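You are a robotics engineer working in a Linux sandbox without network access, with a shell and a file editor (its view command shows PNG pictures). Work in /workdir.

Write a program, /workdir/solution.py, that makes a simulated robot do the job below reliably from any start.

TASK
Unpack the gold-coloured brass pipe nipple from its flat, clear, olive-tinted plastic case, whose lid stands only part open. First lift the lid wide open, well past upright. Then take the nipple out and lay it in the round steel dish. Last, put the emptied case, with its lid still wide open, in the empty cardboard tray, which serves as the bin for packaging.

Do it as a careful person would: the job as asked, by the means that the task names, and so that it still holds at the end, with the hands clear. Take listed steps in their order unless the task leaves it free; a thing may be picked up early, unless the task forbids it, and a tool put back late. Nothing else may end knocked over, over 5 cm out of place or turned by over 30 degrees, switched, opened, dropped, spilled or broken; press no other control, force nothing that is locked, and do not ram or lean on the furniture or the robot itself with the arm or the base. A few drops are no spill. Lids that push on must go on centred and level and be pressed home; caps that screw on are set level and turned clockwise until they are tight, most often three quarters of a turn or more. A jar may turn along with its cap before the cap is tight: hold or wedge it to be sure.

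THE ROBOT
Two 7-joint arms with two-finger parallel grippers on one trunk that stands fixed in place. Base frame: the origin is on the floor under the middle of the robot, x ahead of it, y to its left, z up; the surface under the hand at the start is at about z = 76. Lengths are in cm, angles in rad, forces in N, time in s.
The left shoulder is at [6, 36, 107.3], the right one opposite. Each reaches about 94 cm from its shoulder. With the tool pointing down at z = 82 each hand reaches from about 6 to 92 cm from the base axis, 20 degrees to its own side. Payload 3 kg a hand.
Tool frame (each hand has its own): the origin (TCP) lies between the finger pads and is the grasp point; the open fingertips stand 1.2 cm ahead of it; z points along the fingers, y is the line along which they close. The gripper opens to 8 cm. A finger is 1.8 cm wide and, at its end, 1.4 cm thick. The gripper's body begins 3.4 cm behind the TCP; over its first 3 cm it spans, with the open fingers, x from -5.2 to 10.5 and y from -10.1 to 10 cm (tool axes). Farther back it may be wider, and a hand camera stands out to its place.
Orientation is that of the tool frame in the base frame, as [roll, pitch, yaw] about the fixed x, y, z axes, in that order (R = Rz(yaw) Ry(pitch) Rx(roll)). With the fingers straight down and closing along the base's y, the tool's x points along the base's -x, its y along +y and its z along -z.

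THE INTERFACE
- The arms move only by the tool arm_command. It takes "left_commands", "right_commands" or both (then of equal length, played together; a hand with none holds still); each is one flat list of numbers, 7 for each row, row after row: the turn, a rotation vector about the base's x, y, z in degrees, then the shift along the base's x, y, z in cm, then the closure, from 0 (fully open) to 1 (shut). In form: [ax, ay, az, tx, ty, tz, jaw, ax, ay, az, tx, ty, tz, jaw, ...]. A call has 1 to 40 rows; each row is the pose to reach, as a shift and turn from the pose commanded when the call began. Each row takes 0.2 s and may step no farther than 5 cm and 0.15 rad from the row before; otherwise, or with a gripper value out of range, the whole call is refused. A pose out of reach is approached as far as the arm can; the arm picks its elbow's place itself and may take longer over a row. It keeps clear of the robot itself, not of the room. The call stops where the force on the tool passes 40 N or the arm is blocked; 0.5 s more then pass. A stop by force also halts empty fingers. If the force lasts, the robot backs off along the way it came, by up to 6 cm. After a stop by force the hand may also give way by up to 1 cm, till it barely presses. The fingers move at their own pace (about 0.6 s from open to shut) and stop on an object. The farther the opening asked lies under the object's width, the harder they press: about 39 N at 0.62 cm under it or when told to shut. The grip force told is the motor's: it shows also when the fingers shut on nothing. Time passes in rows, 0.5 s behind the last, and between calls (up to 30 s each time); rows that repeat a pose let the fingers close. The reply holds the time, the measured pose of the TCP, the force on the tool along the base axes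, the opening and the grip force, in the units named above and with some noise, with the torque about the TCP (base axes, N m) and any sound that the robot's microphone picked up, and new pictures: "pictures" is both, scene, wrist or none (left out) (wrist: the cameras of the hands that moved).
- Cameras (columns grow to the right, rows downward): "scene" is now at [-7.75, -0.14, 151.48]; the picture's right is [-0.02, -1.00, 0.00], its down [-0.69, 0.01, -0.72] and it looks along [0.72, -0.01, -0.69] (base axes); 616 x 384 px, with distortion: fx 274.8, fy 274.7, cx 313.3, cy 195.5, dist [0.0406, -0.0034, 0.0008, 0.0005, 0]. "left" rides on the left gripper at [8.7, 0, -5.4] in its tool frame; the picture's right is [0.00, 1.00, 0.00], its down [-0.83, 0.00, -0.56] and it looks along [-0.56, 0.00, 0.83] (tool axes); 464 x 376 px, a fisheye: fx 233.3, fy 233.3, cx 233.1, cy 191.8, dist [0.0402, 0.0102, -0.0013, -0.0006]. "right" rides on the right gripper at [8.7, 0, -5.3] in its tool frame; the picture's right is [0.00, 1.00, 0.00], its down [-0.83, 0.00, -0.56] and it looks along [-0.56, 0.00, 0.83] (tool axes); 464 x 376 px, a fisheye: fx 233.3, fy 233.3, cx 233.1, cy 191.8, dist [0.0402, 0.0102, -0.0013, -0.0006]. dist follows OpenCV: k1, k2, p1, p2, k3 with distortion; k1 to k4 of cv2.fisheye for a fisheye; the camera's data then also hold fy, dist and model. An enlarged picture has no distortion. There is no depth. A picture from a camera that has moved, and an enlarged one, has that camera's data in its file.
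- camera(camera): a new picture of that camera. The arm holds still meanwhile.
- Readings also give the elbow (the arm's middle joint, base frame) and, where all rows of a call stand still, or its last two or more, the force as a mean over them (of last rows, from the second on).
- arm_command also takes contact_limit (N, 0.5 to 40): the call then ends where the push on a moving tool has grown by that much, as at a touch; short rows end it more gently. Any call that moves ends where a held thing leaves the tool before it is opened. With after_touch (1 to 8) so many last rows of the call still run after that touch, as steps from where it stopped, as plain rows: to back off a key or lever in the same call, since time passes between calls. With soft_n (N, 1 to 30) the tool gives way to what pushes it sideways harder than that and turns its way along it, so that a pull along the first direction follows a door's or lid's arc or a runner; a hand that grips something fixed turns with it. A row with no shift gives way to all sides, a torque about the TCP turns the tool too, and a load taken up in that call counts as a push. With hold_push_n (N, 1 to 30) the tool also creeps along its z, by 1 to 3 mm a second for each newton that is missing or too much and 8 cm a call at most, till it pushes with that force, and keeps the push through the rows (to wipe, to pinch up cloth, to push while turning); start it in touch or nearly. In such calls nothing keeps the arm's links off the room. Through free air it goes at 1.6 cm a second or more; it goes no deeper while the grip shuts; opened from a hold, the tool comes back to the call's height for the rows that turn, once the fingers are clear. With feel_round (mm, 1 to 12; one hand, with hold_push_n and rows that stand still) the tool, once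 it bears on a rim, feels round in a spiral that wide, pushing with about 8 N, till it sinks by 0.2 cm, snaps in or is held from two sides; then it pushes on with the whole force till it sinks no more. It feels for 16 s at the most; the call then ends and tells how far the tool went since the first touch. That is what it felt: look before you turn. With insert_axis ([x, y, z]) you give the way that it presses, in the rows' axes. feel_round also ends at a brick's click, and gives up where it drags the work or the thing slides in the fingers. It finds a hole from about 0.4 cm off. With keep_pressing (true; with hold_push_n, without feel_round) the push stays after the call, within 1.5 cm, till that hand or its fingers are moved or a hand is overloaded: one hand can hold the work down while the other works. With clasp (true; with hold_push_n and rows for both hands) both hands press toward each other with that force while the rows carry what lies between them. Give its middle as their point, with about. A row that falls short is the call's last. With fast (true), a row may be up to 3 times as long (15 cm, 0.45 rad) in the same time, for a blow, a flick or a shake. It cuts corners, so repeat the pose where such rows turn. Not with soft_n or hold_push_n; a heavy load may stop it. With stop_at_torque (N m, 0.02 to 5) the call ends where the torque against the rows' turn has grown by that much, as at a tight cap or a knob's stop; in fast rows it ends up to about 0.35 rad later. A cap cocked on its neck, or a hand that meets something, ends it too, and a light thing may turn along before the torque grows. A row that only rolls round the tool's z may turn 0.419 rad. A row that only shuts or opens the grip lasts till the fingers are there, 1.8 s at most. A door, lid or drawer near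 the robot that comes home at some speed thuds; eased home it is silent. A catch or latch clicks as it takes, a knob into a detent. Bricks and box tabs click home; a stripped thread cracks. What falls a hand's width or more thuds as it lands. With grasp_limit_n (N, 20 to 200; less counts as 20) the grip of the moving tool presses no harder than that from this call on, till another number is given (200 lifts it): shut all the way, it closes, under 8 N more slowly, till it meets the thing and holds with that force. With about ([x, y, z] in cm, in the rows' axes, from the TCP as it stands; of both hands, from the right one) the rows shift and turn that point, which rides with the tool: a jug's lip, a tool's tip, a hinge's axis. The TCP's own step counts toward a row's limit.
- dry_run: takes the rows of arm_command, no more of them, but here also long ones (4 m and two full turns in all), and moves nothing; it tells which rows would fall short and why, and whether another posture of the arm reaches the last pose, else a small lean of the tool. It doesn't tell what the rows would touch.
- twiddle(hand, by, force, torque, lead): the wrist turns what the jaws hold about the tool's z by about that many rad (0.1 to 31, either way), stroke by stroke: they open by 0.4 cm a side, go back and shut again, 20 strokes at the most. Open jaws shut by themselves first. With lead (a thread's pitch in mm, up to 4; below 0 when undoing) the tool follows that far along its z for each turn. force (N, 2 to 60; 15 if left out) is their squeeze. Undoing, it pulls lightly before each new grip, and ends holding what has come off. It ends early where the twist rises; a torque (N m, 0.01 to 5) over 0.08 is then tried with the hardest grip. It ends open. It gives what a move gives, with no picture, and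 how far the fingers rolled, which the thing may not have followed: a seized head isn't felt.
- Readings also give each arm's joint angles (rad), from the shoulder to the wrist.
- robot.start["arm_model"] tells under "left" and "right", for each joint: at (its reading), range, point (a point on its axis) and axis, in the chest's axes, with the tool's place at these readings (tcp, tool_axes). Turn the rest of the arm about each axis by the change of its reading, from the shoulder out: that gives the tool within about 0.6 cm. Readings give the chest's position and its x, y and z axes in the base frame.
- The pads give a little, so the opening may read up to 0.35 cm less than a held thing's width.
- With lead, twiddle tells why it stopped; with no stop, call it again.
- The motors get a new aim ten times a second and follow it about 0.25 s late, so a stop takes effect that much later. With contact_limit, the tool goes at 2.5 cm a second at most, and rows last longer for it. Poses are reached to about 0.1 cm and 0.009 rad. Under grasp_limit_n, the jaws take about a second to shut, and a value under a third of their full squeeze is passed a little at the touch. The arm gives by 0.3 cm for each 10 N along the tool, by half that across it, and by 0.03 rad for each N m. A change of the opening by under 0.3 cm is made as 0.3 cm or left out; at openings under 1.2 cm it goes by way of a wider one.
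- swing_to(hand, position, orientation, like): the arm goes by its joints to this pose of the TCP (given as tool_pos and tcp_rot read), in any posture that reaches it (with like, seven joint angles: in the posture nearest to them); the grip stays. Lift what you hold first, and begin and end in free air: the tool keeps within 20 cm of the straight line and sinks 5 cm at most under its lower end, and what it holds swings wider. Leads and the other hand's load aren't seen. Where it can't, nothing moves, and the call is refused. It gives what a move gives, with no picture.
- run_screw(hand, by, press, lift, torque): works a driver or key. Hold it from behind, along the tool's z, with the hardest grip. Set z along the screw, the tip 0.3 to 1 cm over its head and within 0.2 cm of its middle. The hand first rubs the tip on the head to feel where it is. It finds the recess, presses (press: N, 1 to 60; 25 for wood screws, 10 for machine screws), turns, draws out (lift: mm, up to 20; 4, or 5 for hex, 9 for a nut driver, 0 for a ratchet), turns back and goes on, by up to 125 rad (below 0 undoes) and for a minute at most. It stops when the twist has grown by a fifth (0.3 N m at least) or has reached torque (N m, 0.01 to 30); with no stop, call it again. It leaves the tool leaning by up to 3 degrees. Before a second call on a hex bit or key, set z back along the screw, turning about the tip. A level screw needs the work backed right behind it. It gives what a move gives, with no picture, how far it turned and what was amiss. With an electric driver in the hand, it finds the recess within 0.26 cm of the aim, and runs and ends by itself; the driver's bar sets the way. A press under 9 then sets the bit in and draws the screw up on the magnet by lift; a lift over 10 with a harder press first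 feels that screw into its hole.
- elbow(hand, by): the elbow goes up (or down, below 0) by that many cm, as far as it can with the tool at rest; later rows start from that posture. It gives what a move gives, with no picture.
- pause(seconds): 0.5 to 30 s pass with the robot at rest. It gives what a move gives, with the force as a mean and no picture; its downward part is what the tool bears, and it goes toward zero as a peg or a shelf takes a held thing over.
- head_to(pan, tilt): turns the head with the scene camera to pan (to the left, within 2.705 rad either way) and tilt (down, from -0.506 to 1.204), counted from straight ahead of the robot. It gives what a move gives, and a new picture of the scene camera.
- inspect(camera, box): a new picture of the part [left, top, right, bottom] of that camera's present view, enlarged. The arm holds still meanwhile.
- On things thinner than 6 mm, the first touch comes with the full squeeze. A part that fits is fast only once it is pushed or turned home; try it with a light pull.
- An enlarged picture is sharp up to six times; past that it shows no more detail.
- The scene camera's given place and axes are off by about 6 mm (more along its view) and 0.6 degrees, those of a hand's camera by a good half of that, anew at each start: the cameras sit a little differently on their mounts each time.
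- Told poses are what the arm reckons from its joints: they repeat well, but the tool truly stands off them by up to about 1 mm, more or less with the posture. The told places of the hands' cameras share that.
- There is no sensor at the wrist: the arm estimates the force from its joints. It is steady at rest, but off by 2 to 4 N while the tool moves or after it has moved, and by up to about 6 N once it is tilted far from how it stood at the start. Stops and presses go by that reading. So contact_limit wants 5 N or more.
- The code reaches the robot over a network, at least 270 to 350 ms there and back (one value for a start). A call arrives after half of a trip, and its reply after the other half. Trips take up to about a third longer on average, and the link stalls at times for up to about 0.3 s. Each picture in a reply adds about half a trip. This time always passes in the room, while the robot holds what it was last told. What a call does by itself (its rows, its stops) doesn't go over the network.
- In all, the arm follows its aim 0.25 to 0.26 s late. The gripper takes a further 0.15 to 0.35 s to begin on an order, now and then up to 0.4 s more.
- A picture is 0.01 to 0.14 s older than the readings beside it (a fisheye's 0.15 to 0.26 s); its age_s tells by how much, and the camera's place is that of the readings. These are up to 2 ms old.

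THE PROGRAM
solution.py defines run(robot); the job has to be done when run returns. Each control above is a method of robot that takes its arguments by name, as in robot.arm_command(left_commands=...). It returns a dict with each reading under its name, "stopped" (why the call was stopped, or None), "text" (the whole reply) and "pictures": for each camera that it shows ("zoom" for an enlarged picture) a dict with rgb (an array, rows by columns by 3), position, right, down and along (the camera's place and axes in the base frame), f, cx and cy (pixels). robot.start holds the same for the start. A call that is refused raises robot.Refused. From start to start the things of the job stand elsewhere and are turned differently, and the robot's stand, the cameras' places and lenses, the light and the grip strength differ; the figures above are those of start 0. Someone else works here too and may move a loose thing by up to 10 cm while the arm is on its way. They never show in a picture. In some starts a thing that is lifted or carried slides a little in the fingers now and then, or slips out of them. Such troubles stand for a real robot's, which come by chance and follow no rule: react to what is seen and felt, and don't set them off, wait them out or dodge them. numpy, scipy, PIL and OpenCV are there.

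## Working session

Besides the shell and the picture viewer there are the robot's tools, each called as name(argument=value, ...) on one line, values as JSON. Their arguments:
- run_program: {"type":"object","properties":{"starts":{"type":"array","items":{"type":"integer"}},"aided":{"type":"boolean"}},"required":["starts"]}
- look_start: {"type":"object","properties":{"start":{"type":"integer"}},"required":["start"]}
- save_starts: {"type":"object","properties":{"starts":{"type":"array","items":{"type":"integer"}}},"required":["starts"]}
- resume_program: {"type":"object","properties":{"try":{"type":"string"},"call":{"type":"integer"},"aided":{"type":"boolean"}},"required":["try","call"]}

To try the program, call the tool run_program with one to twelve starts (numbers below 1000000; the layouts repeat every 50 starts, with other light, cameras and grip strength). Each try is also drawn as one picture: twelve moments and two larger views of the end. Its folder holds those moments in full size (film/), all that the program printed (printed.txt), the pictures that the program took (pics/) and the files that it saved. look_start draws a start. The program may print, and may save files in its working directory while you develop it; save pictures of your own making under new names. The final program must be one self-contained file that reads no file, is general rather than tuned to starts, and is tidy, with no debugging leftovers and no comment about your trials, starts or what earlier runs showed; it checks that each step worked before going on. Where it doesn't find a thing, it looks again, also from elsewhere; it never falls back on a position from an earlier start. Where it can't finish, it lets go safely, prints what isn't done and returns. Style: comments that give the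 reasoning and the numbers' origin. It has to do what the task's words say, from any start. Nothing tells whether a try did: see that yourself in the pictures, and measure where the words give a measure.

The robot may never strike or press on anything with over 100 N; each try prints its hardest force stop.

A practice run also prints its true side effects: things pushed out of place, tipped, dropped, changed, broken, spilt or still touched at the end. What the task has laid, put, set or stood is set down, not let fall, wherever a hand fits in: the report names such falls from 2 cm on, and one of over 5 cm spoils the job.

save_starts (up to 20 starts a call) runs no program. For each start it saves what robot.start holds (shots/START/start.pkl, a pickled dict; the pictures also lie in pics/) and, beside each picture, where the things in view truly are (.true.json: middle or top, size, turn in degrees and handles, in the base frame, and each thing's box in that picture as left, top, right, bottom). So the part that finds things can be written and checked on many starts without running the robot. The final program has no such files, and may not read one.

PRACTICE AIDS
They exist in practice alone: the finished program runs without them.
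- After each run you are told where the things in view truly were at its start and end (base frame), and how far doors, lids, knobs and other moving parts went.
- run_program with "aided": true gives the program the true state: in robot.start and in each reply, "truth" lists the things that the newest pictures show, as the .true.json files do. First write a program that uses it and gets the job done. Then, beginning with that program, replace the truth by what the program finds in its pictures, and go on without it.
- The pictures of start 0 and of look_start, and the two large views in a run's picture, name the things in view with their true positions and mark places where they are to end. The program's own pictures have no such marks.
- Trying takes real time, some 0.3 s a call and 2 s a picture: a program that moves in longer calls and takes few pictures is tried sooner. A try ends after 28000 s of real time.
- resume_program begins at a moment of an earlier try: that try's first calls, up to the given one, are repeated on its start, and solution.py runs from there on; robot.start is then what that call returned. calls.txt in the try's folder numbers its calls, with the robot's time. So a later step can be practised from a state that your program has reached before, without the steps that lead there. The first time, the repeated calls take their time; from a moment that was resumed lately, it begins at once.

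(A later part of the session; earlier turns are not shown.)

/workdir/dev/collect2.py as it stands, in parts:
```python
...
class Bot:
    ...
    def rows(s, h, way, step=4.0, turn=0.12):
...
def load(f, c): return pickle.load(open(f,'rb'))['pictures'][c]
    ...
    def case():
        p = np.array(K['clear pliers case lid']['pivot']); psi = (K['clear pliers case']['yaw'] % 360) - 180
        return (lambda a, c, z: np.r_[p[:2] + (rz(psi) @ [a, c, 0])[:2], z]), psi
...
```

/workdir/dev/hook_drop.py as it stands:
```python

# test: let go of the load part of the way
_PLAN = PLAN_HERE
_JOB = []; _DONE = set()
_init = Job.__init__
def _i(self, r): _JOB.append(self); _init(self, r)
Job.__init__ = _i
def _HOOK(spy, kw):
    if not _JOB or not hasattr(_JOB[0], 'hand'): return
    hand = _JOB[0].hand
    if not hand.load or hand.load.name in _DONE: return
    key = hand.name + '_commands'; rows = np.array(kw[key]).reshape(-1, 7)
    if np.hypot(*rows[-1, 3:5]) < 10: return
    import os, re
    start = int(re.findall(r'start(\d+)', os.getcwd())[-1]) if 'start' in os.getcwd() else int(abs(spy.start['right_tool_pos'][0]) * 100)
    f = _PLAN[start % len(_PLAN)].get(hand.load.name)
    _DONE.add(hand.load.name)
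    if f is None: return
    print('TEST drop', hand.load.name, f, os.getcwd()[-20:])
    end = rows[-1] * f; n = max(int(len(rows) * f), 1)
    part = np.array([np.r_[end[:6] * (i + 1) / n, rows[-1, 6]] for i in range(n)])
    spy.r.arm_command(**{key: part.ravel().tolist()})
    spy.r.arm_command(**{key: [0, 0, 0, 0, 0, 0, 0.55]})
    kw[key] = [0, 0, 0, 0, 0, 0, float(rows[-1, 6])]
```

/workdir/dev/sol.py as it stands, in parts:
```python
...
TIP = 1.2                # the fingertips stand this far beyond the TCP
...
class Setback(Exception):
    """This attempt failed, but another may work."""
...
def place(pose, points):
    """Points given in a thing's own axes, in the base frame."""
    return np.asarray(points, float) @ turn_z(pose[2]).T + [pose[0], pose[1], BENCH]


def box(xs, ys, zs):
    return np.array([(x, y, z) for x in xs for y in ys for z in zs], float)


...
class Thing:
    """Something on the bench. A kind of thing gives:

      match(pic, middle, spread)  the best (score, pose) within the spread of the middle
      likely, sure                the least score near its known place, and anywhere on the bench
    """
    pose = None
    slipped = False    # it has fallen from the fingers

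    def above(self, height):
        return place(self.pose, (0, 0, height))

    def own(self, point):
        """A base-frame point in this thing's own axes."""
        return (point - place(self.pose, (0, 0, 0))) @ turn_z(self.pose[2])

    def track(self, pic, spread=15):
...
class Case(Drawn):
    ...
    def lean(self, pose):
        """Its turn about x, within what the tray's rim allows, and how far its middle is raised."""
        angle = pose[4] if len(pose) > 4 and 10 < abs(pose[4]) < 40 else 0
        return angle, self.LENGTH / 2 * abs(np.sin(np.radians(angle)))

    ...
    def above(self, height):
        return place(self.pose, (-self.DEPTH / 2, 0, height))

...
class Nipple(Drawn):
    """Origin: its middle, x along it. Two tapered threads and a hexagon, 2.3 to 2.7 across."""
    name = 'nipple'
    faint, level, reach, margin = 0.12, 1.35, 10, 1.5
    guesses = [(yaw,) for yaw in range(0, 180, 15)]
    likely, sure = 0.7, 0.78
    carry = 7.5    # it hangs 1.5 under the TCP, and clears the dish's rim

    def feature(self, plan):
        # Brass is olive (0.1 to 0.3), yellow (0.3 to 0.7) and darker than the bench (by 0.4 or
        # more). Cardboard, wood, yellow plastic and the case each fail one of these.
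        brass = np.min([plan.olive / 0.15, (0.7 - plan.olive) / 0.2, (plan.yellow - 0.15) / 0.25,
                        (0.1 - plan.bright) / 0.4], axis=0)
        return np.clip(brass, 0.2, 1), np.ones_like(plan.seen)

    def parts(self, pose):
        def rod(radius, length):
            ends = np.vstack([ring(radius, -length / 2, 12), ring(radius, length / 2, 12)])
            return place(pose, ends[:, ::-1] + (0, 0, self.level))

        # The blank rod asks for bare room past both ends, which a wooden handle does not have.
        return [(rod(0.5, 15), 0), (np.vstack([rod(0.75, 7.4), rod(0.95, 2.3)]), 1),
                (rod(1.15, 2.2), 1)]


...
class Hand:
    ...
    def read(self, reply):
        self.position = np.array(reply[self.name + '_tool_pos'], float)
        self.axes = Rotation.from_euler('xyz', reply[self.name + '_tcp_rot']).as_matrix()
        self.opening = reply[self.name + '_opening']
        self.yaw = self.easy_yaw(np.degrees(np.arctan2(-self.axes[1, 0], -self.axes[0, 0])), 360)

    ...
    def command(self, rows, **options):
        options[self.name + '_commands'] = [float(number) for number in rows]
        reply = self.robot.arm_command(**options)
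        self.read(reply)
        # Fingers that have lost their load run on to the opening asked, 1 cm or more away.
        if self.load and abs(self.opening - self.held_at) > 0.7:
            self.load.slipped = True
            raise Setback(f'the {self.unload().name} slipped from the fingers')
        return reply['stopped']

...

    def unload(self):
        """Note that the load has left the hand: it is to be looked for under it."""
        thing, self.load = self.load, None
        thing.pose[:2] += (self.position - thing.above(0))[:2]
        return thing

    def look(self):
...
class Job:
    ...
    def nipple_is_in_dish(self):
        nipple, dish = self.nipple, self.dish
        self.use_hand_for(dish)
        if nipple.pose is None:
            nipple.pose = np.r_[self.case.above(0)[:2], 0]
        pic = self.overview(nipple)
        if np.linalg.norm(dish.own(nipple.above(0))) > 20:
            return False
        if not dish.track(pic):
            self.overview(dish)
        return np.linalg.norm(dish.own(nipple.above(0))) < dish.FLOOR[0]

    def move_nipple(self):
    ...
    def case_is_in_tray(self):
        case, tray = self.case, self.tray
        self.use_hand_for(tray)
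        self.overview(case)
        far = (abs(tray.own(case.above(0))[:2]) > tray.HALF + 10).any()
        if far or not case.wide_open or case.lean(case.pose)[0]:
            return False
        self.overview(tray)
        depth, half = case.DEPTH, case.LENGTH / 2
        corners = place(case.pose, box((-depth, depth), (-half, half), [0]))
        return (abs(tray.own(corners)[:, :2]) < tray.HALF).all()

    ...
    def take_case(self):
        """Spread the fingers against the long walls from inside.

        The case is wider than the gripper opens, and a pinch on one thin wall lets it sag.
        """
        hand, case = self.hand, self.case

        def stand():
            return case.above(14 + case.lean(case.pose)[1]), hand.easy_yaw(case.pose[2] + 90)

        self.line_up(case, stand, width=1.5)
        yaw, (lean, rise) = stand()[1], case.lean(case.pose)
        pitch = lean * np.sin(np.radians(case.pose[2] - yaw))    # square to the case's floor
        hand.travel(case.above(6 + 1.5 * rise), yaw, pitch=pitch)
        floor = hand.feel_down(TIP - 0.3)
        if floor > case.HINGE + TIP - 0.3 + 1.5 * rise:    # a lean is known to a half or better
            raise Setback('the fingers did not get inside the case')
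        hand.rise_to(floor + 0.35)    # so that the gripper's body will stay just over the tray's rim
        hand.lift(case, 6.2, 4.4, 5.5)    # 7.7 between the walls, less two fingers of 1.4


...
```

```bash
cd /workdir && sed -n '58,110p' runs/016_start104/trace.txt | grep -v SEE | cut -c1-190; echo; sed -n '50,76p' runs/016_start100/trace.txt | cut -c1-190; echo; sed -n '56,85p' runs/016_start103/trace.txt | cut -c1-190
```

```text
115.8 right rows 4 lim None -> [55.12, -5.46, 85.08] yaw 91 op 5.04 F [-1.3, 2.1, -0.8]  
121.2 right rows 1 lim None -> [52.99, -22.03, 84.97] yaw 91 op 6.23 F [-0.1, -0.9, 0.5]  
122.3 right rows 1 lim None -> [53.0, -22.03, 85.06] yaw 91 op 6.23 F [-0.7, -1.1, 0.5]  
124.3 right rows 6 lim None -> [53.03, -22.01, 97.97] yaw 91 op 7.99 F [-0.3, 0.8, 1.1]  
129.3 right rows 15 lim None -> [54.95, -38.52, 98.01] yaw 0 op 7.99 F [-0.9, -0.7, 0.9]  
133.8 right rows 15 lim None -> [50.36, -41.63, 98.03] yaw 90 op 7.99 F [-0.3, -0.2, 0.0]  
138.4 right rows 15 lim None -> [55.1, -45.15, 97.99] yaw 1 op 7.99 F [-0.4, -0.5, 0.0]  
142.9 right rows 15 lim None -> [50.28, -41.72, 97.99] yaw 90 op 7.99 F [-0.3, 0.7, 0.2]  
147.4 right rows 15 lim None -> [55.11, -45.15, 98.0] yaw 0 op 7.99 F [-1.8, -0.2, 0.3]  
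149.1 right rows 1 lim None -> [55.12, -45.13, 98.0] yaw 1 op 7.99 F [-1.3, 0.1, 0.1]  
151.7 right rows 8 lim None -> [54.42, -21.1, 98.0] yaw 1 op 7.99 F [-0.7, 0.0, 2.7]  
154.2 right rows 1 lim None -> [54.42, -21.11, 98.0] yaw 1 op 7.99 F [-0.7, -0.1, 1.9]  
156.7 right rows 8 lim None -> [50.01, -40.05, 104.98] yaw 0 op 7.99 F [-0.2, -0.7, 0.2]  
161.3 left rows 19 lim None -> [54.98, -21.69, 97.96] yaw -0 op 7.96 F [-1.4, 0.5, 0.9]  
166.5 left rows 15 lim None -> [54.99, -21.65, 98.05] yaw -90 op 7.96 F [-0.9, 1.2, 0.7]  
172.9 left rows 19 lim None -> [49.95, 39.98, 104.95] yaw 0 op 7.96 F [-1.9, -0.1, 0.9]  
174.4 right rows 3 lim None -> [49.95, -39.92, 105.0] yaw -0 op 7.99 F [0.0, 0.1, 1.6]  
185.2 left rows 20 lim None -> [57.71, -22.64, 104.94] yaw 0 op 7.96 F [-0.9, -0.1, 1.2]  
186.4 left rows 1 lim None -> [57.72, -22.63, 104.97] yaw 0 op 7.96 F [-0.4, -0.3, 1.4]  
187.8 left rows 4 lim None -> [57.74, -22.95, 104.88] yaw 0 op 7.96 F [-1.0, 1.2, 2.3]  
189.2 left rows 1 lim None -> [57.66, -22.84, 104.95] yaw 0 op 7.96 F [0.3, 0.8, 0.4]  
190.7 left rows 4 lim None -> [57.6, -22.9, 104.91] yaw -0 op 7.96 F [-2.3, 1.4, 0.5]  
191.9 left rows 1 lim None -> [57.56, -22.9, 104.98] yaw -0 op 7.96 F [-2.7, 1.3, 0.4]  
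194.0 left rows 4 lim None -> [57.54, -22.92, 104.95] yaw -0 op 7.96 F [-2.1, 1.1, 1.0]  
195.2 left rows 1 lim None -> [57.49, -22.96, 104.93] yaw -0 op 7.96 F [-2.3, 0.9, 0.7]  
196.7 left rows 4 lim None -> [57.45, -22.96, 104.94] yaw -0 op 7.96 F [-2.5, 1.0, 0.5]  
198.0 left rows 1 lim None -> [57.46, -22.97, 104.96] yaw -0 op 7.96 F [-2.7, 1.0, 0.7]  
199.3 left rows 4 lim None -> [57.42, -22.96, 104.93] yaw -0 op 7.96 F [-2.5, 0.6, -0.2]  
201.2 left rows 1 lim None -> [57.49, -22.93, 104.96] yaw -0 op 7.96 F [-2.3, 0.8, 0.2]  
206.0 left rows 18 lim None -> [49.98, 39.97, 104.98] yaw 0 op 7.96 F [-1.3, -1.2, 0.7]  

88.4 SEE tray fisheye eye [ 42. -33. 103.] spread 15 score 0.91 pose [ 49.4 -33.3   0.5] err [-0.57 -0.35  0.52] 0.1s
88.4 SEE tray zoom eye [ -8.  -0. 150.] spread 5 score 0.98 pose [ 50.2 -33.2 180.5] err [ 0.24 -0.21  0.46] 0.1s
93.4 right rows 16 lim None -> [49.69, -0.04, 89.94] yaw 91 op 1.47 F [1.5, -0.3, -0.8]  
93.4 SEE case fisheye eye [50. -8. 95.] spread 15 score 0.89 pose [ 53.9  -0.3   0.8 187.3] err [-0.01 -0.29  0.78 18.51  0.  ] 0.6s
96.0 right rows 4 lim None -> [49.81, -0.4, 82.11] yaw 91 op 1.47 F [1.1, -0.5, 1.6]  
100.8 right rows 21 lim 7.0 -> [49.78, -0.4, 77.45] yaw 91 op 1.47 F [1.8, 0.1, 0.1] stopped in row 20 (right hand): the force on the tool changed by as much as was asked; the 
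101.8 right rows 1 lim None -> [49.78, -0.41, 77.77] yaw 91 op 1.47 F [3.6, 0.9, -0.2]  
107.6 right rows 1 lim None -> [49.78, -0.41, 77.75] yaw 91 op 5.18 F [3.3, 0.9, -0.3]  
109.3 right rows 4 lim None -> [49.82, -0.42, 85.01] yaw 91 op 5.18 F [1.3, -0.1, -1.3]  
113.3 right rows 1 lim None -> [48.87, -6.99, 85.0] yaw 91 op 6.18 F [1.7, -2.0, 0.7]  
114.3 right rows 1 lim None -> [48.86, -7.0, 84.99] yaw 91 op 6.18 F [1.5, -2.0, 0.1]  
116.3 right rows 6 lim None -> [48.92, -6.99, 98.03] yaw 91 op 7.97 F [2.5, -1.8, -0.6]  
116.3 SEE case fisheye eye [ 49. -15. 103.] spread 15 score 0.88 pose [ 52.8  -6.7   2.3 183.6] err [-0.12 -0.31  1.32 13.56  0.  ] 0.7s
121.2 right rows 15 lim None -> [49.4, -33.33, 98.03] yaw 0 op 7.97 F [2.9, 1.5, 0.7]  
121.2 SEE tray fisheye eye [ 41. -33. 103.] spread 15 score 0.88 pose [ 49.5 -33.3 180.4] err [-0.47 -0.35  0.44] 0.1s
123.1 right rows 3 lim None -> [49.54, -33.41, 97.96] yaw 0 op 7.97 F [1.7, 0.7, 1.2]  
123.1 SEE tray fisheye eye [ 41. -33. 103.] spread 15 score 0.89 pose [ 49.5 -33.3   0.3] err [-0.5  -0.34  0.33] 0.1s
123.1 SEE tray zoom eye [ -9.  -0. 150.] spread 5 score 0.98 pose [ 49.5 -33.3 180.5] err [-0.52 -0.3   0.48] 0.1s
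128.2 right rows 17 lim None -> [48.73, -6.78, 90.03] yaw 92 op 1.47 F [1.9, -1.9, -0.5]  
128.2 SEE case fisheye eye [ 49. -15.  95.] spread 15 score 0.89 pose [ 52.8  -6.8   1.9 177.3] err [-0.09 -0.37  0.94  7.32  0.  ] 1.5s
131.2 right rows 5 lim None -> [48.7, -6.94, 81.93] yaw 92 op 1.47 F [1.4, -1.0, -0.1]  
135.4 right rows 21 lim 7.0 -> [48.71, -6.86, 78.67] yaw 92 op 1.47 F [0.6, -0.4, 1.5] stopped in row 17 (right hand): the force on the tool changed by as much as was asked; the 
137.0 right rows 4 lim None -> [48.66, -7.01, 84.95] yaw 92 op 1.47 F [1.2, -1.5, -0.8]  
138.9 right rows 6 lim None -> [48.73, -6.84, 98.04] yaw 92 op 7.97 F [1.9, -0.6, 0.0]  
138.9 SEE case fisheye eye [ 49. -15. 103.] spread 15 score 0.89 pose [ 58.3  -6.   -1.4 181.7] err [ 0.09 -0.17  0.56 11.69  0.  ] 1.1s
142.0 right rows 4 lim None -> [54.23, -5.87, 97.91] yaw 92 op 7.97 F [0.0, 0.4, 0.4]  
142.0 SEE case fisheye eye [ 54. -14. 102.] spread 15 score 0.90 pose [ 58.4  -6.  358.6 179.5] err [ 0.23 -0.18  0.58  9.47  0.  ] 0.8s

111.5 right rows 1 lim None -> [45.09, 4.79, 77.75] yaw 90 op 1.46 F [1.9, -0.1, 0.3]  
117.3 right rows 1 lim None -> [45.06, 4.75, 77.73] yaw 90 op 5.2 F [1.0, 0.4, 1.2]  
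119.2 right rows 4 lim None -> [45.02, 4.77, 85.01] yaw 90 op 5.2 F [-1.7, -0.9, -1.4]  
124.6 right rows 1 lim None -> [43.14, -10.61, 85.05] yaw 90 op 6.19 F [0.3, -0.9, 1.0]  
125.7 right rows 1 lim None -> [43.12, -10.6, 85.05] yaw 90 op 6.19 F [0.1, -0.8, 0.5]  
127.8 right rows 6 lim None -> [43.12, -10.67, 98.01] yaw 90 op 7.99 F [-0.7, 0.2, -0.2]  
127.8 SEE case fisheye eye [ 43. -19. 104.] spread 15 score 0.86 pose [ 47.3  -5.9   2.4 187.5 -22.2] err [ 0.33 -0.74 -0.61 17.45 -0.48] 0.8s
130.9 right rows 4 lim None -> [43.24, -6.07, 98.0] yaw 90 op 7.99 F [1.3, -1.2, -1.2]  
130.9 SEE case fisheye eye [ 43. -15. 104.] spread 15 score 0.86 pose [ 47.4  -5.8   2.7 183.3 -21.7] err [ 0.37 -0.6  -0.28 13.29 -0.03] 1.1s
136.2 right rows 15 lim None -> [44.84, -28.61, 97.99] yaw 1 op 7.99 F [-2.0, -0.1, 0.5]  
136.2 SEE tray fisheye eye [ 36. -29. 104.] spread 15 score 0.88 pose [ 45.1 -28.3 179.6] err [ 0.11 -0.34 -0.44] 0.1s
136.2 SEE tray zoom eye [ -8.  -2. 150.] spread 5 score 0.92 pose [ 44.9 -28.7  -0.5] err [-0.13 -0.69 -0.53] 0.2s
141.9 right rows 17 lim None -> [43.3, -5.92, 93.24] yaw 93 op 1.5 F [-1.3, -0.7, 0.2]  
141.9 SEE case fisheye eye [ 44. -14.  99.] spread 15 score 0.85 pose [ 47.3  -5.9   2.9 192.7 -22.2] err [ 0.31 -0.7  -0.12 22.71 -0.47] 0.8s
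145.8 right rows 7 lim None -> [43.21, -6.16, 86.88] yaw 93 op 1.5 F [-0.6, -1.0, -0.2]  
151.8 right rows 40 lim 7.0 -> [43.22, -6.13, 80.98] yaw 93 op 1.5 F [0.3, -0.6, -0.8] stopped in row 26 (right hand): the force on the tool changed by as much as was asked; the 
153.0 right rows 1 lim None -> [43.24, -6.14, 81.3] yaw 93 op 1.5 F [-0.6, -0.9, -2.2]  
158.9 right rows 1 lim None -> [43.23, -6.14, 81.29] yaw 93 op 5.17 F [-0.5, -0.7, -2.1]  
160.4 right rows 2 lim None -> [43.13, -6.13, 85.0] yaw 93 op 5.17 F [-1.6, -1.5, -1.3]  
163.9 right rows 13 lim None -> [41.03, -28.37, 84.97] yaw 90 op 5.17 F [-0.9, 0.1, -1.7]  
163.9 SEE tray zoom eye [ -8.  -1. 150.] spread 15 score 0.96 pose [ 45.1 -28.3  -0.3] err [ 0.08 -0.25 -0.29] 0.1s
166.1 right rows 3 lim None -> [41.08, -28.33, 85.06] yaw 90 op 5.17 F [-0.8, 0.1, -1.8]  
173.0 right rows 32 lim 7.0 -> [41.07, -28.26, 78.25] yaw 90 op 5.17 F [-1.1, -2.3, 1.2] stopped in row 30 (right hand): the force on the tool changed by as much as was asked; the 
174.8 right rows 1 lim None -> [41.06, -28.27, 78.25] yaw 90 op 3.16 F [-0.5, -2.2, 0.1]  
176.4 right rows 4 lim None -> [41.03, -28.23, 84.95] yaw 90 op 3.16 F [-0.3, -2.9, -1.0]  
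178.5 right rows 6 lim None -> [41.05, -28.28, 98.04] yaw 90 op 7.96 F [0.1, -2.2, 0.6]  
178.5 SEE case fisheye eye [ 41. -37. 104.] spread 15 score 0.87 pose [ 45.5 -27.    1.  174.6   5.9] err [0.41 0.18 0.02 4.69 5.91] 0.6s
183.7 right rows 15 lim None -> [45.16, -28.26, 97.99] yaw -0 op 7.96 F [-2.2, -1.1, 0.3]  
183.7 SEE tray fisheye eye [ 37. -28. 104.] spread 15 score 0.80 pose [ 44.7 -28.4 180.4] err [-0.33 -0.45  0.43] 0.1s
185.6 right rows 1 lim None -> [45.16, -28.27, 97.99] yaw -0 op 7.96 F [-2.2, -1.2, 0.3]  
```

View /workdir/runs/016_start104/film.png

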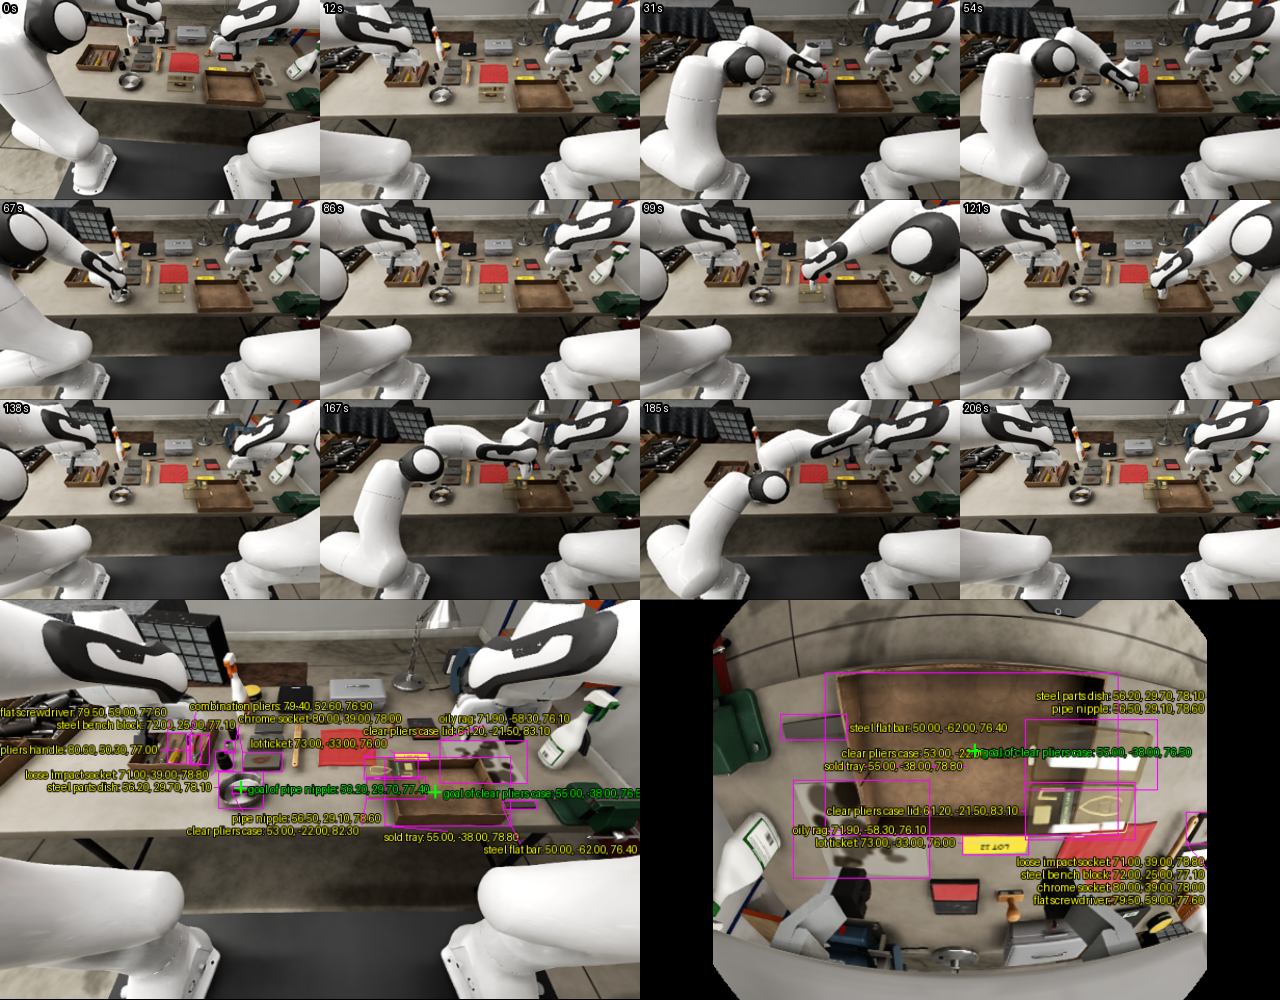

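```bash
cd /workdir && python - <<'E'
s=open('dev/sol.py').read()
def rep(a,b,n=1):
    global s
    assert s.count(a)==n,(a,s.count(a))
    s=s.replace(a,b)
rep('''            self.load.slipped = True
            raise Setback(f'the {self.unload().name} slipped from the fingers')
''','''            raise Setback(f'the {self.unload(slipped=True).name} slipped from the fingers')
''')
rep('''        self.unload()
''','''        self.unload(slipped=False)
''')
rep('''    def unload(self):
''','''    def unload(self, slipped):
''')
rep('''        thing.pose[:2] += (self.position - thing.above(0))[:2]
''','''        thing.pose[:2] += (self.position - thing.above(0))[:2]
        thing.slipped = slipped
''')
rep('''    slipped = False    # it has fallen from the fingers
''','''    slipped = False    # it lies as it fell from the fingers
''')
rep('''        far = (abs(tray.own(case.above(0))[:2]) > tray.HALF + 10).any()
        if far or not case.wide_open or case.lean(case.pose)[0]:
            return False
''','''        far = (abs(tray.own(case.above(0))[:2]) > tray.HALF + 10).any()
        # One that fell in may be caught on a wall, so it is taken up again and set down flat.
        if far or case.slipped or not case.wide_open:
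            return False
''')
rep('''        if floor > case.HINGE + TIP - 0.3 + 1.5 * rise:    # a lean is known to a half or better
''','''        if floor > case.HINGE + TIP - 0.15 + 1.5 * rise:    # with room for an error in the lean
''')
open('dev/sol.py','w').write(s)
E
(cat dev/sol.py dev/debug_tail.py; sed "s/PLAN_HERE/[dict(case=f) for f in (0.78,0.85,1.0)]+[dict(nipple=f) for f in (0.7,0.8)]/" dev/hook_drop.py) > solution.py
```

```text
(no output)
```

run_program(starts=[110,111,112,113,114], aided=true)

```text
start 110: the program ran to its end; ended at 173 s after 79 calls; force stops 0; side effects: none; picture: runs/017_start110/film.png
truly, at the start (base frame, cm): clear pliers case lid middle [48.3, -5.0, 81.6], turned to 71.0 degrees (shut 0.0, open 170.0); pipe nipple middle [46.7, -5.1, 77.4], turned -90.0 degrees; dish top [45.7, 30.7, 77.4], turned -38.0 degrees; clear pliers case middle [44.8, -5.4, 76.7], turned -180.0 degrees; sold tray top [45.0, -38.0, 76.5], turned 0.0 degrees; sold tray middle [45.0, -38.0, 78.9], turned 0.0 degrees; coin middle [58.0, -24.0, 76.1], turned -90.0 degrees; lot ticket middle [63.0, -33.0, 76.0], turned -90.0 degrees; steel bench block middle [62.0, 25.0, 77.1], turned -90.0 degrees; steel parts dish middle [45.7, 30.7, 78.1], turned -38.0 degrees; wire brush middle [70.0, 12.0, 78.0], turned 0.0 degrees; loose impact socket middle [61.0, 39.0, 78.8], turned -90.0 degrees; machinist riser block middle [73.0, 25.0, 77.1], turned -90.0 degrees; rubber stamp middle [81.0, -28.0, 79.9], turned -90.0 degrees; oily rag middle [62.0, -58.3, 76.1], its own corners [[50.1, -46.3, 76.1], [50.0, -70.1, 76.1], [73.4, -70.6, 76.1], [74.0, -46.6, 76.1]], 100% lying open; ink pad middle [82.0, -41.0, 76.8],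 turned -90.0 degrees
truly, at the end (base frame, cm): clear pliers case lid middle [48.9, -38.1, 77.9], turned to 170.0 degrees (shut 0.0, open 170.0); pipe nipple middle [45.8, 30.1, 78.6], turned -89.0 degrees; dish top [45.7, 30.7, 77.4], turned -38.0 degrees; clear pliers case middle [40.6, -38.6, 77.1], turned -180.0 degrees; sold tray top [45.0, -38.0, 76.5], turned 0.0 degrees; sold tray middle [45.0, -38.0, 78.8], turned 0.0 degrees; loose impact socket middle [61.0, 39.0, 78.8], turned -90.0 degrees; steel parts dish middle [45.7, 30.7, 78.1], turned -38.0 degrees; lot ticket middle [63.0, -33.0, 76.0], turned -90.0 degrees; chrome socket middle [70.0, 39.0, 78.0], turned -90.0 degrees; steel bench block middle [62.0, 25.0, 77.1], turned -90.0 degrees; oily rag middle [62.0, -58.3, 76.1], its own corners [[50.1, -46.3, 76.1], [50.0, -70.1, 76.1], [73.4, -70.6, 76.1], [74.0, -46.6, 76.1]], 100% lying open; pliers handle middle [70.6, 50.3, 77.0], turned to 0.8 degrees (shut 0.0, open 32.0); flat screwdriver middle [69.5, 59.0, 77.6], turned 0.0 degrees; combination pliers middle [69.4, 52.6, 76.9], turned 0.0 degrees; steel flat bar middle [40.0, -62.0, 76.4], turned -90.0 degrees
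truly, parts that move: clear pliers case lid turns from 0 (shut) to 170 (open) degrees: 71 at the start, 71 to 170 on the way, 170 at the end; pliers handle turns from 0 (shut) to 32 (open) degrees: 0.8 at the start, 0.8 to 1.2 on the way, 0.8 at the end; oil sprayer trigger turns from 0 (shut) to 20 (open) degrees: -0 at the start, -0 to -0 on the way, -0 at the end
TEST drop case 0.78 ir/runs/017_start110
While trying to put the open case in the tray: the case slipped from the fingers.
Done: the nipple lies in the dish and the open case in the tray.

start 111: the program ran to its end; ended at 172 s after 79 calls; force stops 0; side effects: none; picture: runs/017_start111/film.png
truly, at the start (base frame, cm): clear pliers case lid middle [58.3, 5.0, 81.6], turned to 71.0 degrees (shut 0.0, open 170.0); pipe nipple middle [56.7, 4.9, 77.4], turned -90.0 degrees; dish top [54.7, 25.0, 77.4], turned -179.0 degrees; clear pliers case middle [54.8, 4.6, 76.7], turned -180.0 degrees; sold tray top [55.0, -28.0, 76.5], turned 0.0 degrees; steel parts dish middle [54.7, 25.0, 78.1], turned -179.0 degrees; sold tray middle [55.0, -28.0, 78.9], turned 0.0 degrees; steel bench block middle [72.0, 35.0, 77.1], turned -90.0 degrees; lot ticket middle [73.0, -23.0, 76.0], turned -90.0 degrees; loose impact socket middle [71.0, 49.0, 78.8], turned -90.0 degrees; oily rag middle [71.9, -48.3, 76.1], its own corners [[60.1, -36.3, 76.1], [60.0, -60.1, 76.1], [83.3, -60.6, 76.1], [84.0, -36.6, 76.1]], 100% lying open; wire brush middle [80.0, 22.0, 78.0], turned 0.0 degrees; machinist riser block middle [83.0, 35.0, 77.1], turned -90.0 degrees; steel flat bar middle [50.0, -52.0, 76.4], turned -90.0 degrees; rubber stamp middle [91.0, -18.0, 79.9], turned -90.0 degrees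; chrome socket middle [80.0, 49.0, 78.0], turned -90.0 degrees
truly, at the end (base frame, cm): clear pliers case lid middle [59.2, -28.4, 77.9], turned to 170.0 degrees (shut 0.0, open 170.0); pipe nipple middle [54.8, 24.6, 78.6], turned -89.0 degrees; dish top [54.7, 25.0, 77.4], turned -179.0 degrees; clear pliers case middle [51.0, -28.8, 77.2], turned 179.0 degrees; sold tray top [55.0, -28.0, 76.5], turned 0.0 degrees; sold tray middle [55.0, -28.0, 78.8], turned 0.0 degrees; steel flat bar middle [50.0, -52.0, 76.4], turned -90.0 degrees; steel parts dish middle [54.7, 25.0, 78.1], turned -179.0 degrees; loose impact socket middle [71.0, 49.0, 78.8], turned -90.0 degrees; steel bench block middle [72.0, 35.0, 77.1], turned -90.0 degrees; oily rag middle [71.9, -48.3, 76.1], its own corners [[60.1, -36.3, 76.1], [60.0, -60.1, 76.1], [83.3, -60.6, 76.1], [84.0, -36.6, 76.1]], 100% lying open; oil sprayer trigger middle [67.3, -73.0, 98.5], turned to -0.0 degrees (shut 0.0, open 20.0); vice jaw middle [42.5, -71.0, 83.0], slid to 0.0 (shut 0.0, open 8.0); lot ticket middle [73.0, -23.0, 76.0], turned -90.0 degrees; chrome socket middle [80.0, 49.0, 78.0], turned -90.0 degrees; vice screw bar middle [35.1, -71.0, 80.6], turned to 0.0 degrees (shut 0.0, open 200.0)
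truly, parts that move: clear pliers case lid turns from 0 (shut) to 170 (open) degrees: 71 at the start, 71 to 170 on the way, 170 at the end; oil sprayer trigger turns from 0 (shut) to 20 (open) degrees: -0 at the start, -0 to -0 on the way, -0 at the end; vice jaw slides from 0 (shut) to 80 (open) mm: 0 at the start, 0 to 0 on the way, 0 at the end; vice screw bar turns from 0 (shut) to 200 (open) degrees: 0 at the start, 0 to 0 on the way, 0 at the end; pliers handle turns from 0 (shut) to 32 (open) degrees: 1.2 at the start, 1.2 to 1.2 on the way, 1.2 at the end
TEST drop case 0.85 ir/runs/017_start111
While trying to put the open case in the tray: the case slipped from the fingers.
Done: the nipple lies in the dish and the open case in the tray.

start 112: the program ran to its end; ended at 173 s after 79 calls; force stops 0; side effects: none; picture: runs/017_start112/film.png
truly, at the start (base frame, cm): clear pliers case lid middle [53.3, 0.0, 81.6], turned to 71.0 degrees (shut 0.0, open 170.0); pipe nipple middle [51.7, -0.1, 77.4], turned -90.0 degrees; dish top [49.6, 35.9, 77.4], turned -17.0 degrees; clear pliers case middle [49.8, -0.4, 76.7], turned -180.0 degrees; sold tray top [50.0, -33.0, 76.5], turned 0.0 degrees; steel bench block middle [67.0, 30.0, 77.1], turned -90.0 degrees; steel parts dish middle [49.6, 35.9, 78.1], turned -17.0 degrees; sold tray middle [50.0, -33.0, 78.9], turned 0.0 degrees; wire brush middle [75.0, 17.0, 78.0], turned 0.0 degrees; loose impact socket middle [66.0, 44.0, 78.8], turned -90.0 degrees; machinist riser block middle [78.0, 30.0, 77.1], turned -90.0 degrees; coin middle [63.0, -19.0, 76.1], turned -90.0 degrees; lot ticket middle [68.0, -28.0, 76.0], turned -90.0 degrees; chrome socket middle [75.0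, 44.0, 78.0], turned -90.0 degrees; microfibre cloth middle [76.2, -3.2, 76.3], its own corners [[64.8, 8.6, 76.3], [64.3, -13.9, 76.3], [86.9, -14.5, 76.3], [87.4, 7.9, 76.4]], 100% lying open; greasy socket middle [83.0, 44.0, 78.5], turned -90.0 degrees
truly, at the end (base frame, cm): clear pliers case lid middle [54.2, -33.4, 77.9], turned to 170.0 degrees (shut 0.0, open 170.0); pipe nipple middle [49.3, 35.4, 78.6], turned -88.0 degrees; dish top [49.6, 35.9, 77.4], turned -17.0 degrees; clear pliers case middle [46.0, -33.7, 77.2], turned 179.0 degrees; sold tray top [50.0, -33.0, 76.5], turned 0.0 degrees; steel parts dish middle [49.6, 35.9, 78.1], turned -17.0 degrees; sold tray middle [50.0, -33.0, 78.8], turned 0.0 degrees; loose impact socket middle [66.0, 44.0, 78.8], turned -90.0 degrees; steel flat bar middle [45.0, -57.0, 76.4], turned -90.0 degrees; steel bench block middle [67.0, 30.0, 77.1], turned -90.0 degrees; oily rag middle [66.9, -53.3, 76.1], its own corners [[55.1, -41.3, 76.1], [55.0, -65.1, 76.1], [78.3, -65.6, 76.1], [79.0, -41.6, 76.1]], 100% lying open; lot ticket middle [68.0, -28.0, 76.0], turned -90.0 degrees; chrome socket middle [75.0, 44.0, 78.0], turned -90.0 degrees; oil sprayer trigger middle [62.3, -78.0, 98.5], turned to -0.0 degrees (shut 0.0, open 20.0); machinist riser block middle [78.0, 30.0, 77.1], turned -90.0 degrees; pliers handle middle [75.6, 55.3, 77.0], turned to 0.8 degrees (shut 0.0, open 32.0)
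truly, parts that move: clear pliers case lid turns from 0 (shut) to 170 (open) degrees: 71 at the start, 71 to 170 on the way, 170 at the end; pliers handle turns from 0 (shut) to 32 (open) degrees: 0.8 at the start, 0.8 to 1.2 on the way, 0.8 at the end; oil sprayer trigger turns from 0 (shut) to 20 (open) degrees: -0 at the start, -0 to -0 on the way, -0 at the end; vice jaw slides from 0 (shut) to 80 (open) mm: 0 at the start, 0 to 0 on the way, 0 at the end
TEST drop case 1.0 ir/runs/017_start112
While trying to put the open case in the tray: the case slipped from the fingers.
Done: the nipple lies in the dish and the open case in the tray.

start 113: the program ran to its end; ended at 169 s after 78 calls; force stops 0; side effects: none; picture: runs/017_start113/film.png
truly, at the start (base frame, cm): clear pliers case lid middle [58.3, 0.0, 81.6], turned to 71.0 degrees (shut 0.0, open 170.0); pipe nipple middle [56.7, -0.1, 77.4], turned -90.0 degrees; dish top [55.8, 44.5, 77.4], turned 92.0 degrees; clear pliers case middle [54.8, -0.4, 76.7], turned -180.0 degrees; sold tray top [55.0, -33.0, 76.5], turned 0.0 degrees; sold tray middle [55.0, -33.0, 78.9], turned 0.0 degrees; lot ticket middle [73.0, -28.0, 76.0], turned -90.0 degrees; steel parts dish middle [55.8, 44.5, 78.1], turned 92.0 degrees; steel bench block middle [72.0, 30.0, 77.1], turned -90.0 degrees; loose impact socket middle [71.0, 44.0, 78.8], turned -90.0 degrees
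truly, at the end (base frame, cm): clear pliers case lid middle [58.5, -33.1, 77.9], turned to 170.0 degrees (shut 0.0, open 170.0); pipe nipple middle [55.7, 44.6, 78.6], turned -89.0 degrees; dish top [55.8, 44.5, 77.4], turned 92.0 degrees; clear pliers case middle [50.3, -33.2, 77.1], turned 178.0 degrees; sold tray top [55.0, -33.0, 76.5], turned 0.0 degrees; steel parts dish middle [55.8, 44.5, 78.1], turned 92.0 degrees; sold tray middle [55.0, -33.0, 78.8], turned 0.0 degrees; steel flat bar middle [50.0, -57.0, 76.4], turned -90.0 degrees; loose impact socket middle [71.0, 44.0, 78.8], turned -90.0 degrees; steel bench block middle [72.0, 30.0, 77.1], turned -90.0 degrees; oily rag middle [71.9, -53.3, 76.1], its own corners [[60.1, -41.3, 76.1], [60.0, -65.1, 76.1], [83.3, -65.6, 76.1], [84.0, -41.6, 76.1]], 100% lying open; lot ticket middle [73.0, -28.0, 76.0], turned -90.0 degrees; chrome socket middle [80.0, 44.0, 78.0], turned -90.0 degrees; oil sprayer trigger middle [67.3, -78.0, 98.5], turned to -0.0 degrees (shut 0.0, open 20.0); vice jaw middle [42.5, -76.0, 83.0], slid to 0.0 (shut 0.0, open 8.0); flat screwdriver middle [79.5, 64.0, 77.6], turned 0.0 degrees
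truly, parts that move: clear pliers case lid turns from 0 (shut) to 170 (open) degrees: 71 at the start, 71 to 170 on the way, 170 at the end; pliers handle turns from 0 (shut) to 32 (open) degrees: 0.8 at the start, 0.8 to 1.2 on the way, 0.8 at the end; oil sprayer trigger turns from 0 (shut) to 20 (open) degrees: -0 at the start, -0 to -0 on the way, -0 at the end; vice jaw slides from 0 (shut) to 80 (open) mm: 0 at the start, 0 to 0 on the way, 0 at the end
TEST drop nipple 0.7 ir/runs/017_start113
While trying to lay the nipple in the dish: the nipple slipped from the fingers.
Done: the nipple lies in the dish and the open case in the tray.

start 114: the program ran to its end; ended at 132 s after 61 calls; force stops 0; side effects: pipe nipple was let fall 2 cm into its place; picture: runs/017_start114/film.png
truly, at the start (base frame, cm): clear pliers case lid middle [48.3, 5.0, 81.6], turned to 71.0 degrees (shut 0.0, open 170.0); pipe nipple middle [46.7, 4.9, 77.4], turned -90.0 degrees; dish top [42.4, 32.4, 77.4], turned 101.0 degrees; clear pliers case middle [44.8, 4.6, 76.7], turned -180.0 degrees; sold tray top [45.0, -28.0, 76.5], turned 0.0 degrees; steel parts dish middle [42.4, 32.4, 78.1], turned 101.0 degrees; steel bench block middle [62.0, 35.0, 77.1], turned -90.0 degrees; lot ticket middle [63.0, -23.0, 76.0], turned -90.0 degrees; sold tray middle [45.0, -28.0, 78.9], turned 0.0 degrees; loose impact socket middle [61.0, 49.0, 78.8], turned -90.0 degrees; wire brush middle [70.0, 22.0, 78.0], turned 0.0 degrees; microfibre cloth middle [71.2, 1.8, 76.3], its own corners [[59.8, 13.6, 76.3], [59.3, -8.8, 76.3], [81.9, -9.5, 76.3], [82.4, 12.9, 76.4]], 100% lying open; machinist riser block middle [73.0, 35.0, 77.1], turned -90.0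 degrees; rubber stamp middle [81.0, -18.0, 79.9], turned -90.0 degrees; chrome socket middle [70.0, 49.0, 78.0], turned -90.0 degrees; ink pad middle [82.0, -31.0, 76.8], turned -90.0 degrees
truly, at the end (base frame, cm): clear pliers case lid middle [49.0, -27.9, 77.9], turned to 169.9 degrees (shut 0.0, open 170.0); pipe nipple middle [43.3, 28.5, 79.9], turned -75.0 degrees; dish top [42.4, 32.4, 77.4], turned 101.0 degrees; clear pliers case middle [40.7, -28.1, 77.2], turned 179.0 degrees; sold tray top [45.0, -28.0, 76.5], turned 0.0 degrees; loose impact socket middle [61.0, 49.0, 78.8], turned -90.0 degrees; steel parts dish middle [42.4, 32.4, 78.1], turned 101.0 degrees; sold tray middle [45.0, -28.0, 78.8], turned 0.0 degrees; steel bench block middle [62.0, 35.0, 77.1], turned -90.0 degrees; oily rag middle [62.0, -48.3, 76.1], its own corners [[50.1, -36.3, 76.1], [50.0, -60.1, 76.1], [73.4, -60.6, 76.1], [74.0, -36.6, 76.1]], 100% lying open; steel flat bar middle [40.0, -52.0, 76.4], turned -90.0 degrees; oil sprayer trigger middle [57.3, -73.0, 98.5], turned to -0.0 degrees (shut 0.0, open 20.0); chrome socket middle [70.0, 49.0, 78.0], turned -90.0 degrees; lot ticket middle [63.0, -23.0, 76.0], turned -90.0 degrees; machinist riser block middle [73.0, 35.0, 77.1], turned -90.0 degrees; greasy socket middle [78.0, 49.0, 78.5], turned -90.0 degrees
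truly, parts that move: clear pliers case lid turns from 0 (shut) to 170 (open) degrees: 71 at the start, 71 to 170 on the way, 169.9 at the end; oil sprayer trigger turns from 0 (shut) to 20 (open) degrees: -0 at the start, -0 to -0 on the way, -0 at the end; vice jaw slides from 0 (shut) to 80 (open) mm: 0 at the start, 0 to 0 on the way, 0 at the end; pliers handle turns from 0 (shut) to 32 (open) degrees: 1.2 at the start, 0.8 to 1.2 on the way, 0.8 at the end
TEST drop nipple 0.8 ir/runs/017_start114
While trying to lay the nipple in the dish: the nipple slipped from the fingers.
Done: the nipple lies in the dish and the open case in the tray.
```

```bash
cd /workdir && python - <<'E'
s=open('dev/sol.py').read()
def rep(a,b,n=1):
    global s
    assert s.count(a)==n,(a,s.count(a))
    s=s.replace(a,b)
rep('''        return np.linalg.norm(dish.own(nipple.above(0))) < dish.FLOOR[0]
''','''        # With an end beyond the floor's edge it would be propped on the rim.
        ends = place(nipple.pose, box((-nipple.LENGTH / 2, nipple.LENGTH / 2), [0], [0]))
        return (np.linalg.norm(dish.own(ends), axis=1) < dish.FLOOR[0]).all()
''')
rep('''    name = 'nipple'
''','''    name = 'nipple'
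    LENGTH = 7.4
''')
rep('''        return [(rod(0.5, 15), 0), (np.vstack([rod(0.75, 7.4), rod(0.95, 2.3)]), 1),
                (rod(1.15, 2.2), 1)]
''','''        threads = np.vstack([rod(0.75, self.LENGTH), rod(0.95, 2.3)])
        return [(rod(0.5, 15), 0), (threads, 1), (rod(1.15, 2.2), 1)]
''')
open('dev/sol.py','w').write(s)
s=open('dev/hook_drop.py').read()
rep("    print('TEST drop'","    if f < 0: f = 1 + f / np.hypot(*rows[-1, 3:5])\n    print('TEST drop'")
open('dev/hook_drop.py','w').write(s)
E
(cat dev/sol.py dev/debug_tail.py; sed "s/PLAN_HERE/[dict(nipple=f) for f in (-3.5,-5,-6.3,-7.5,-9)]/" dev/hook_drop.py) > solution.py
```

```text
(no output)
```

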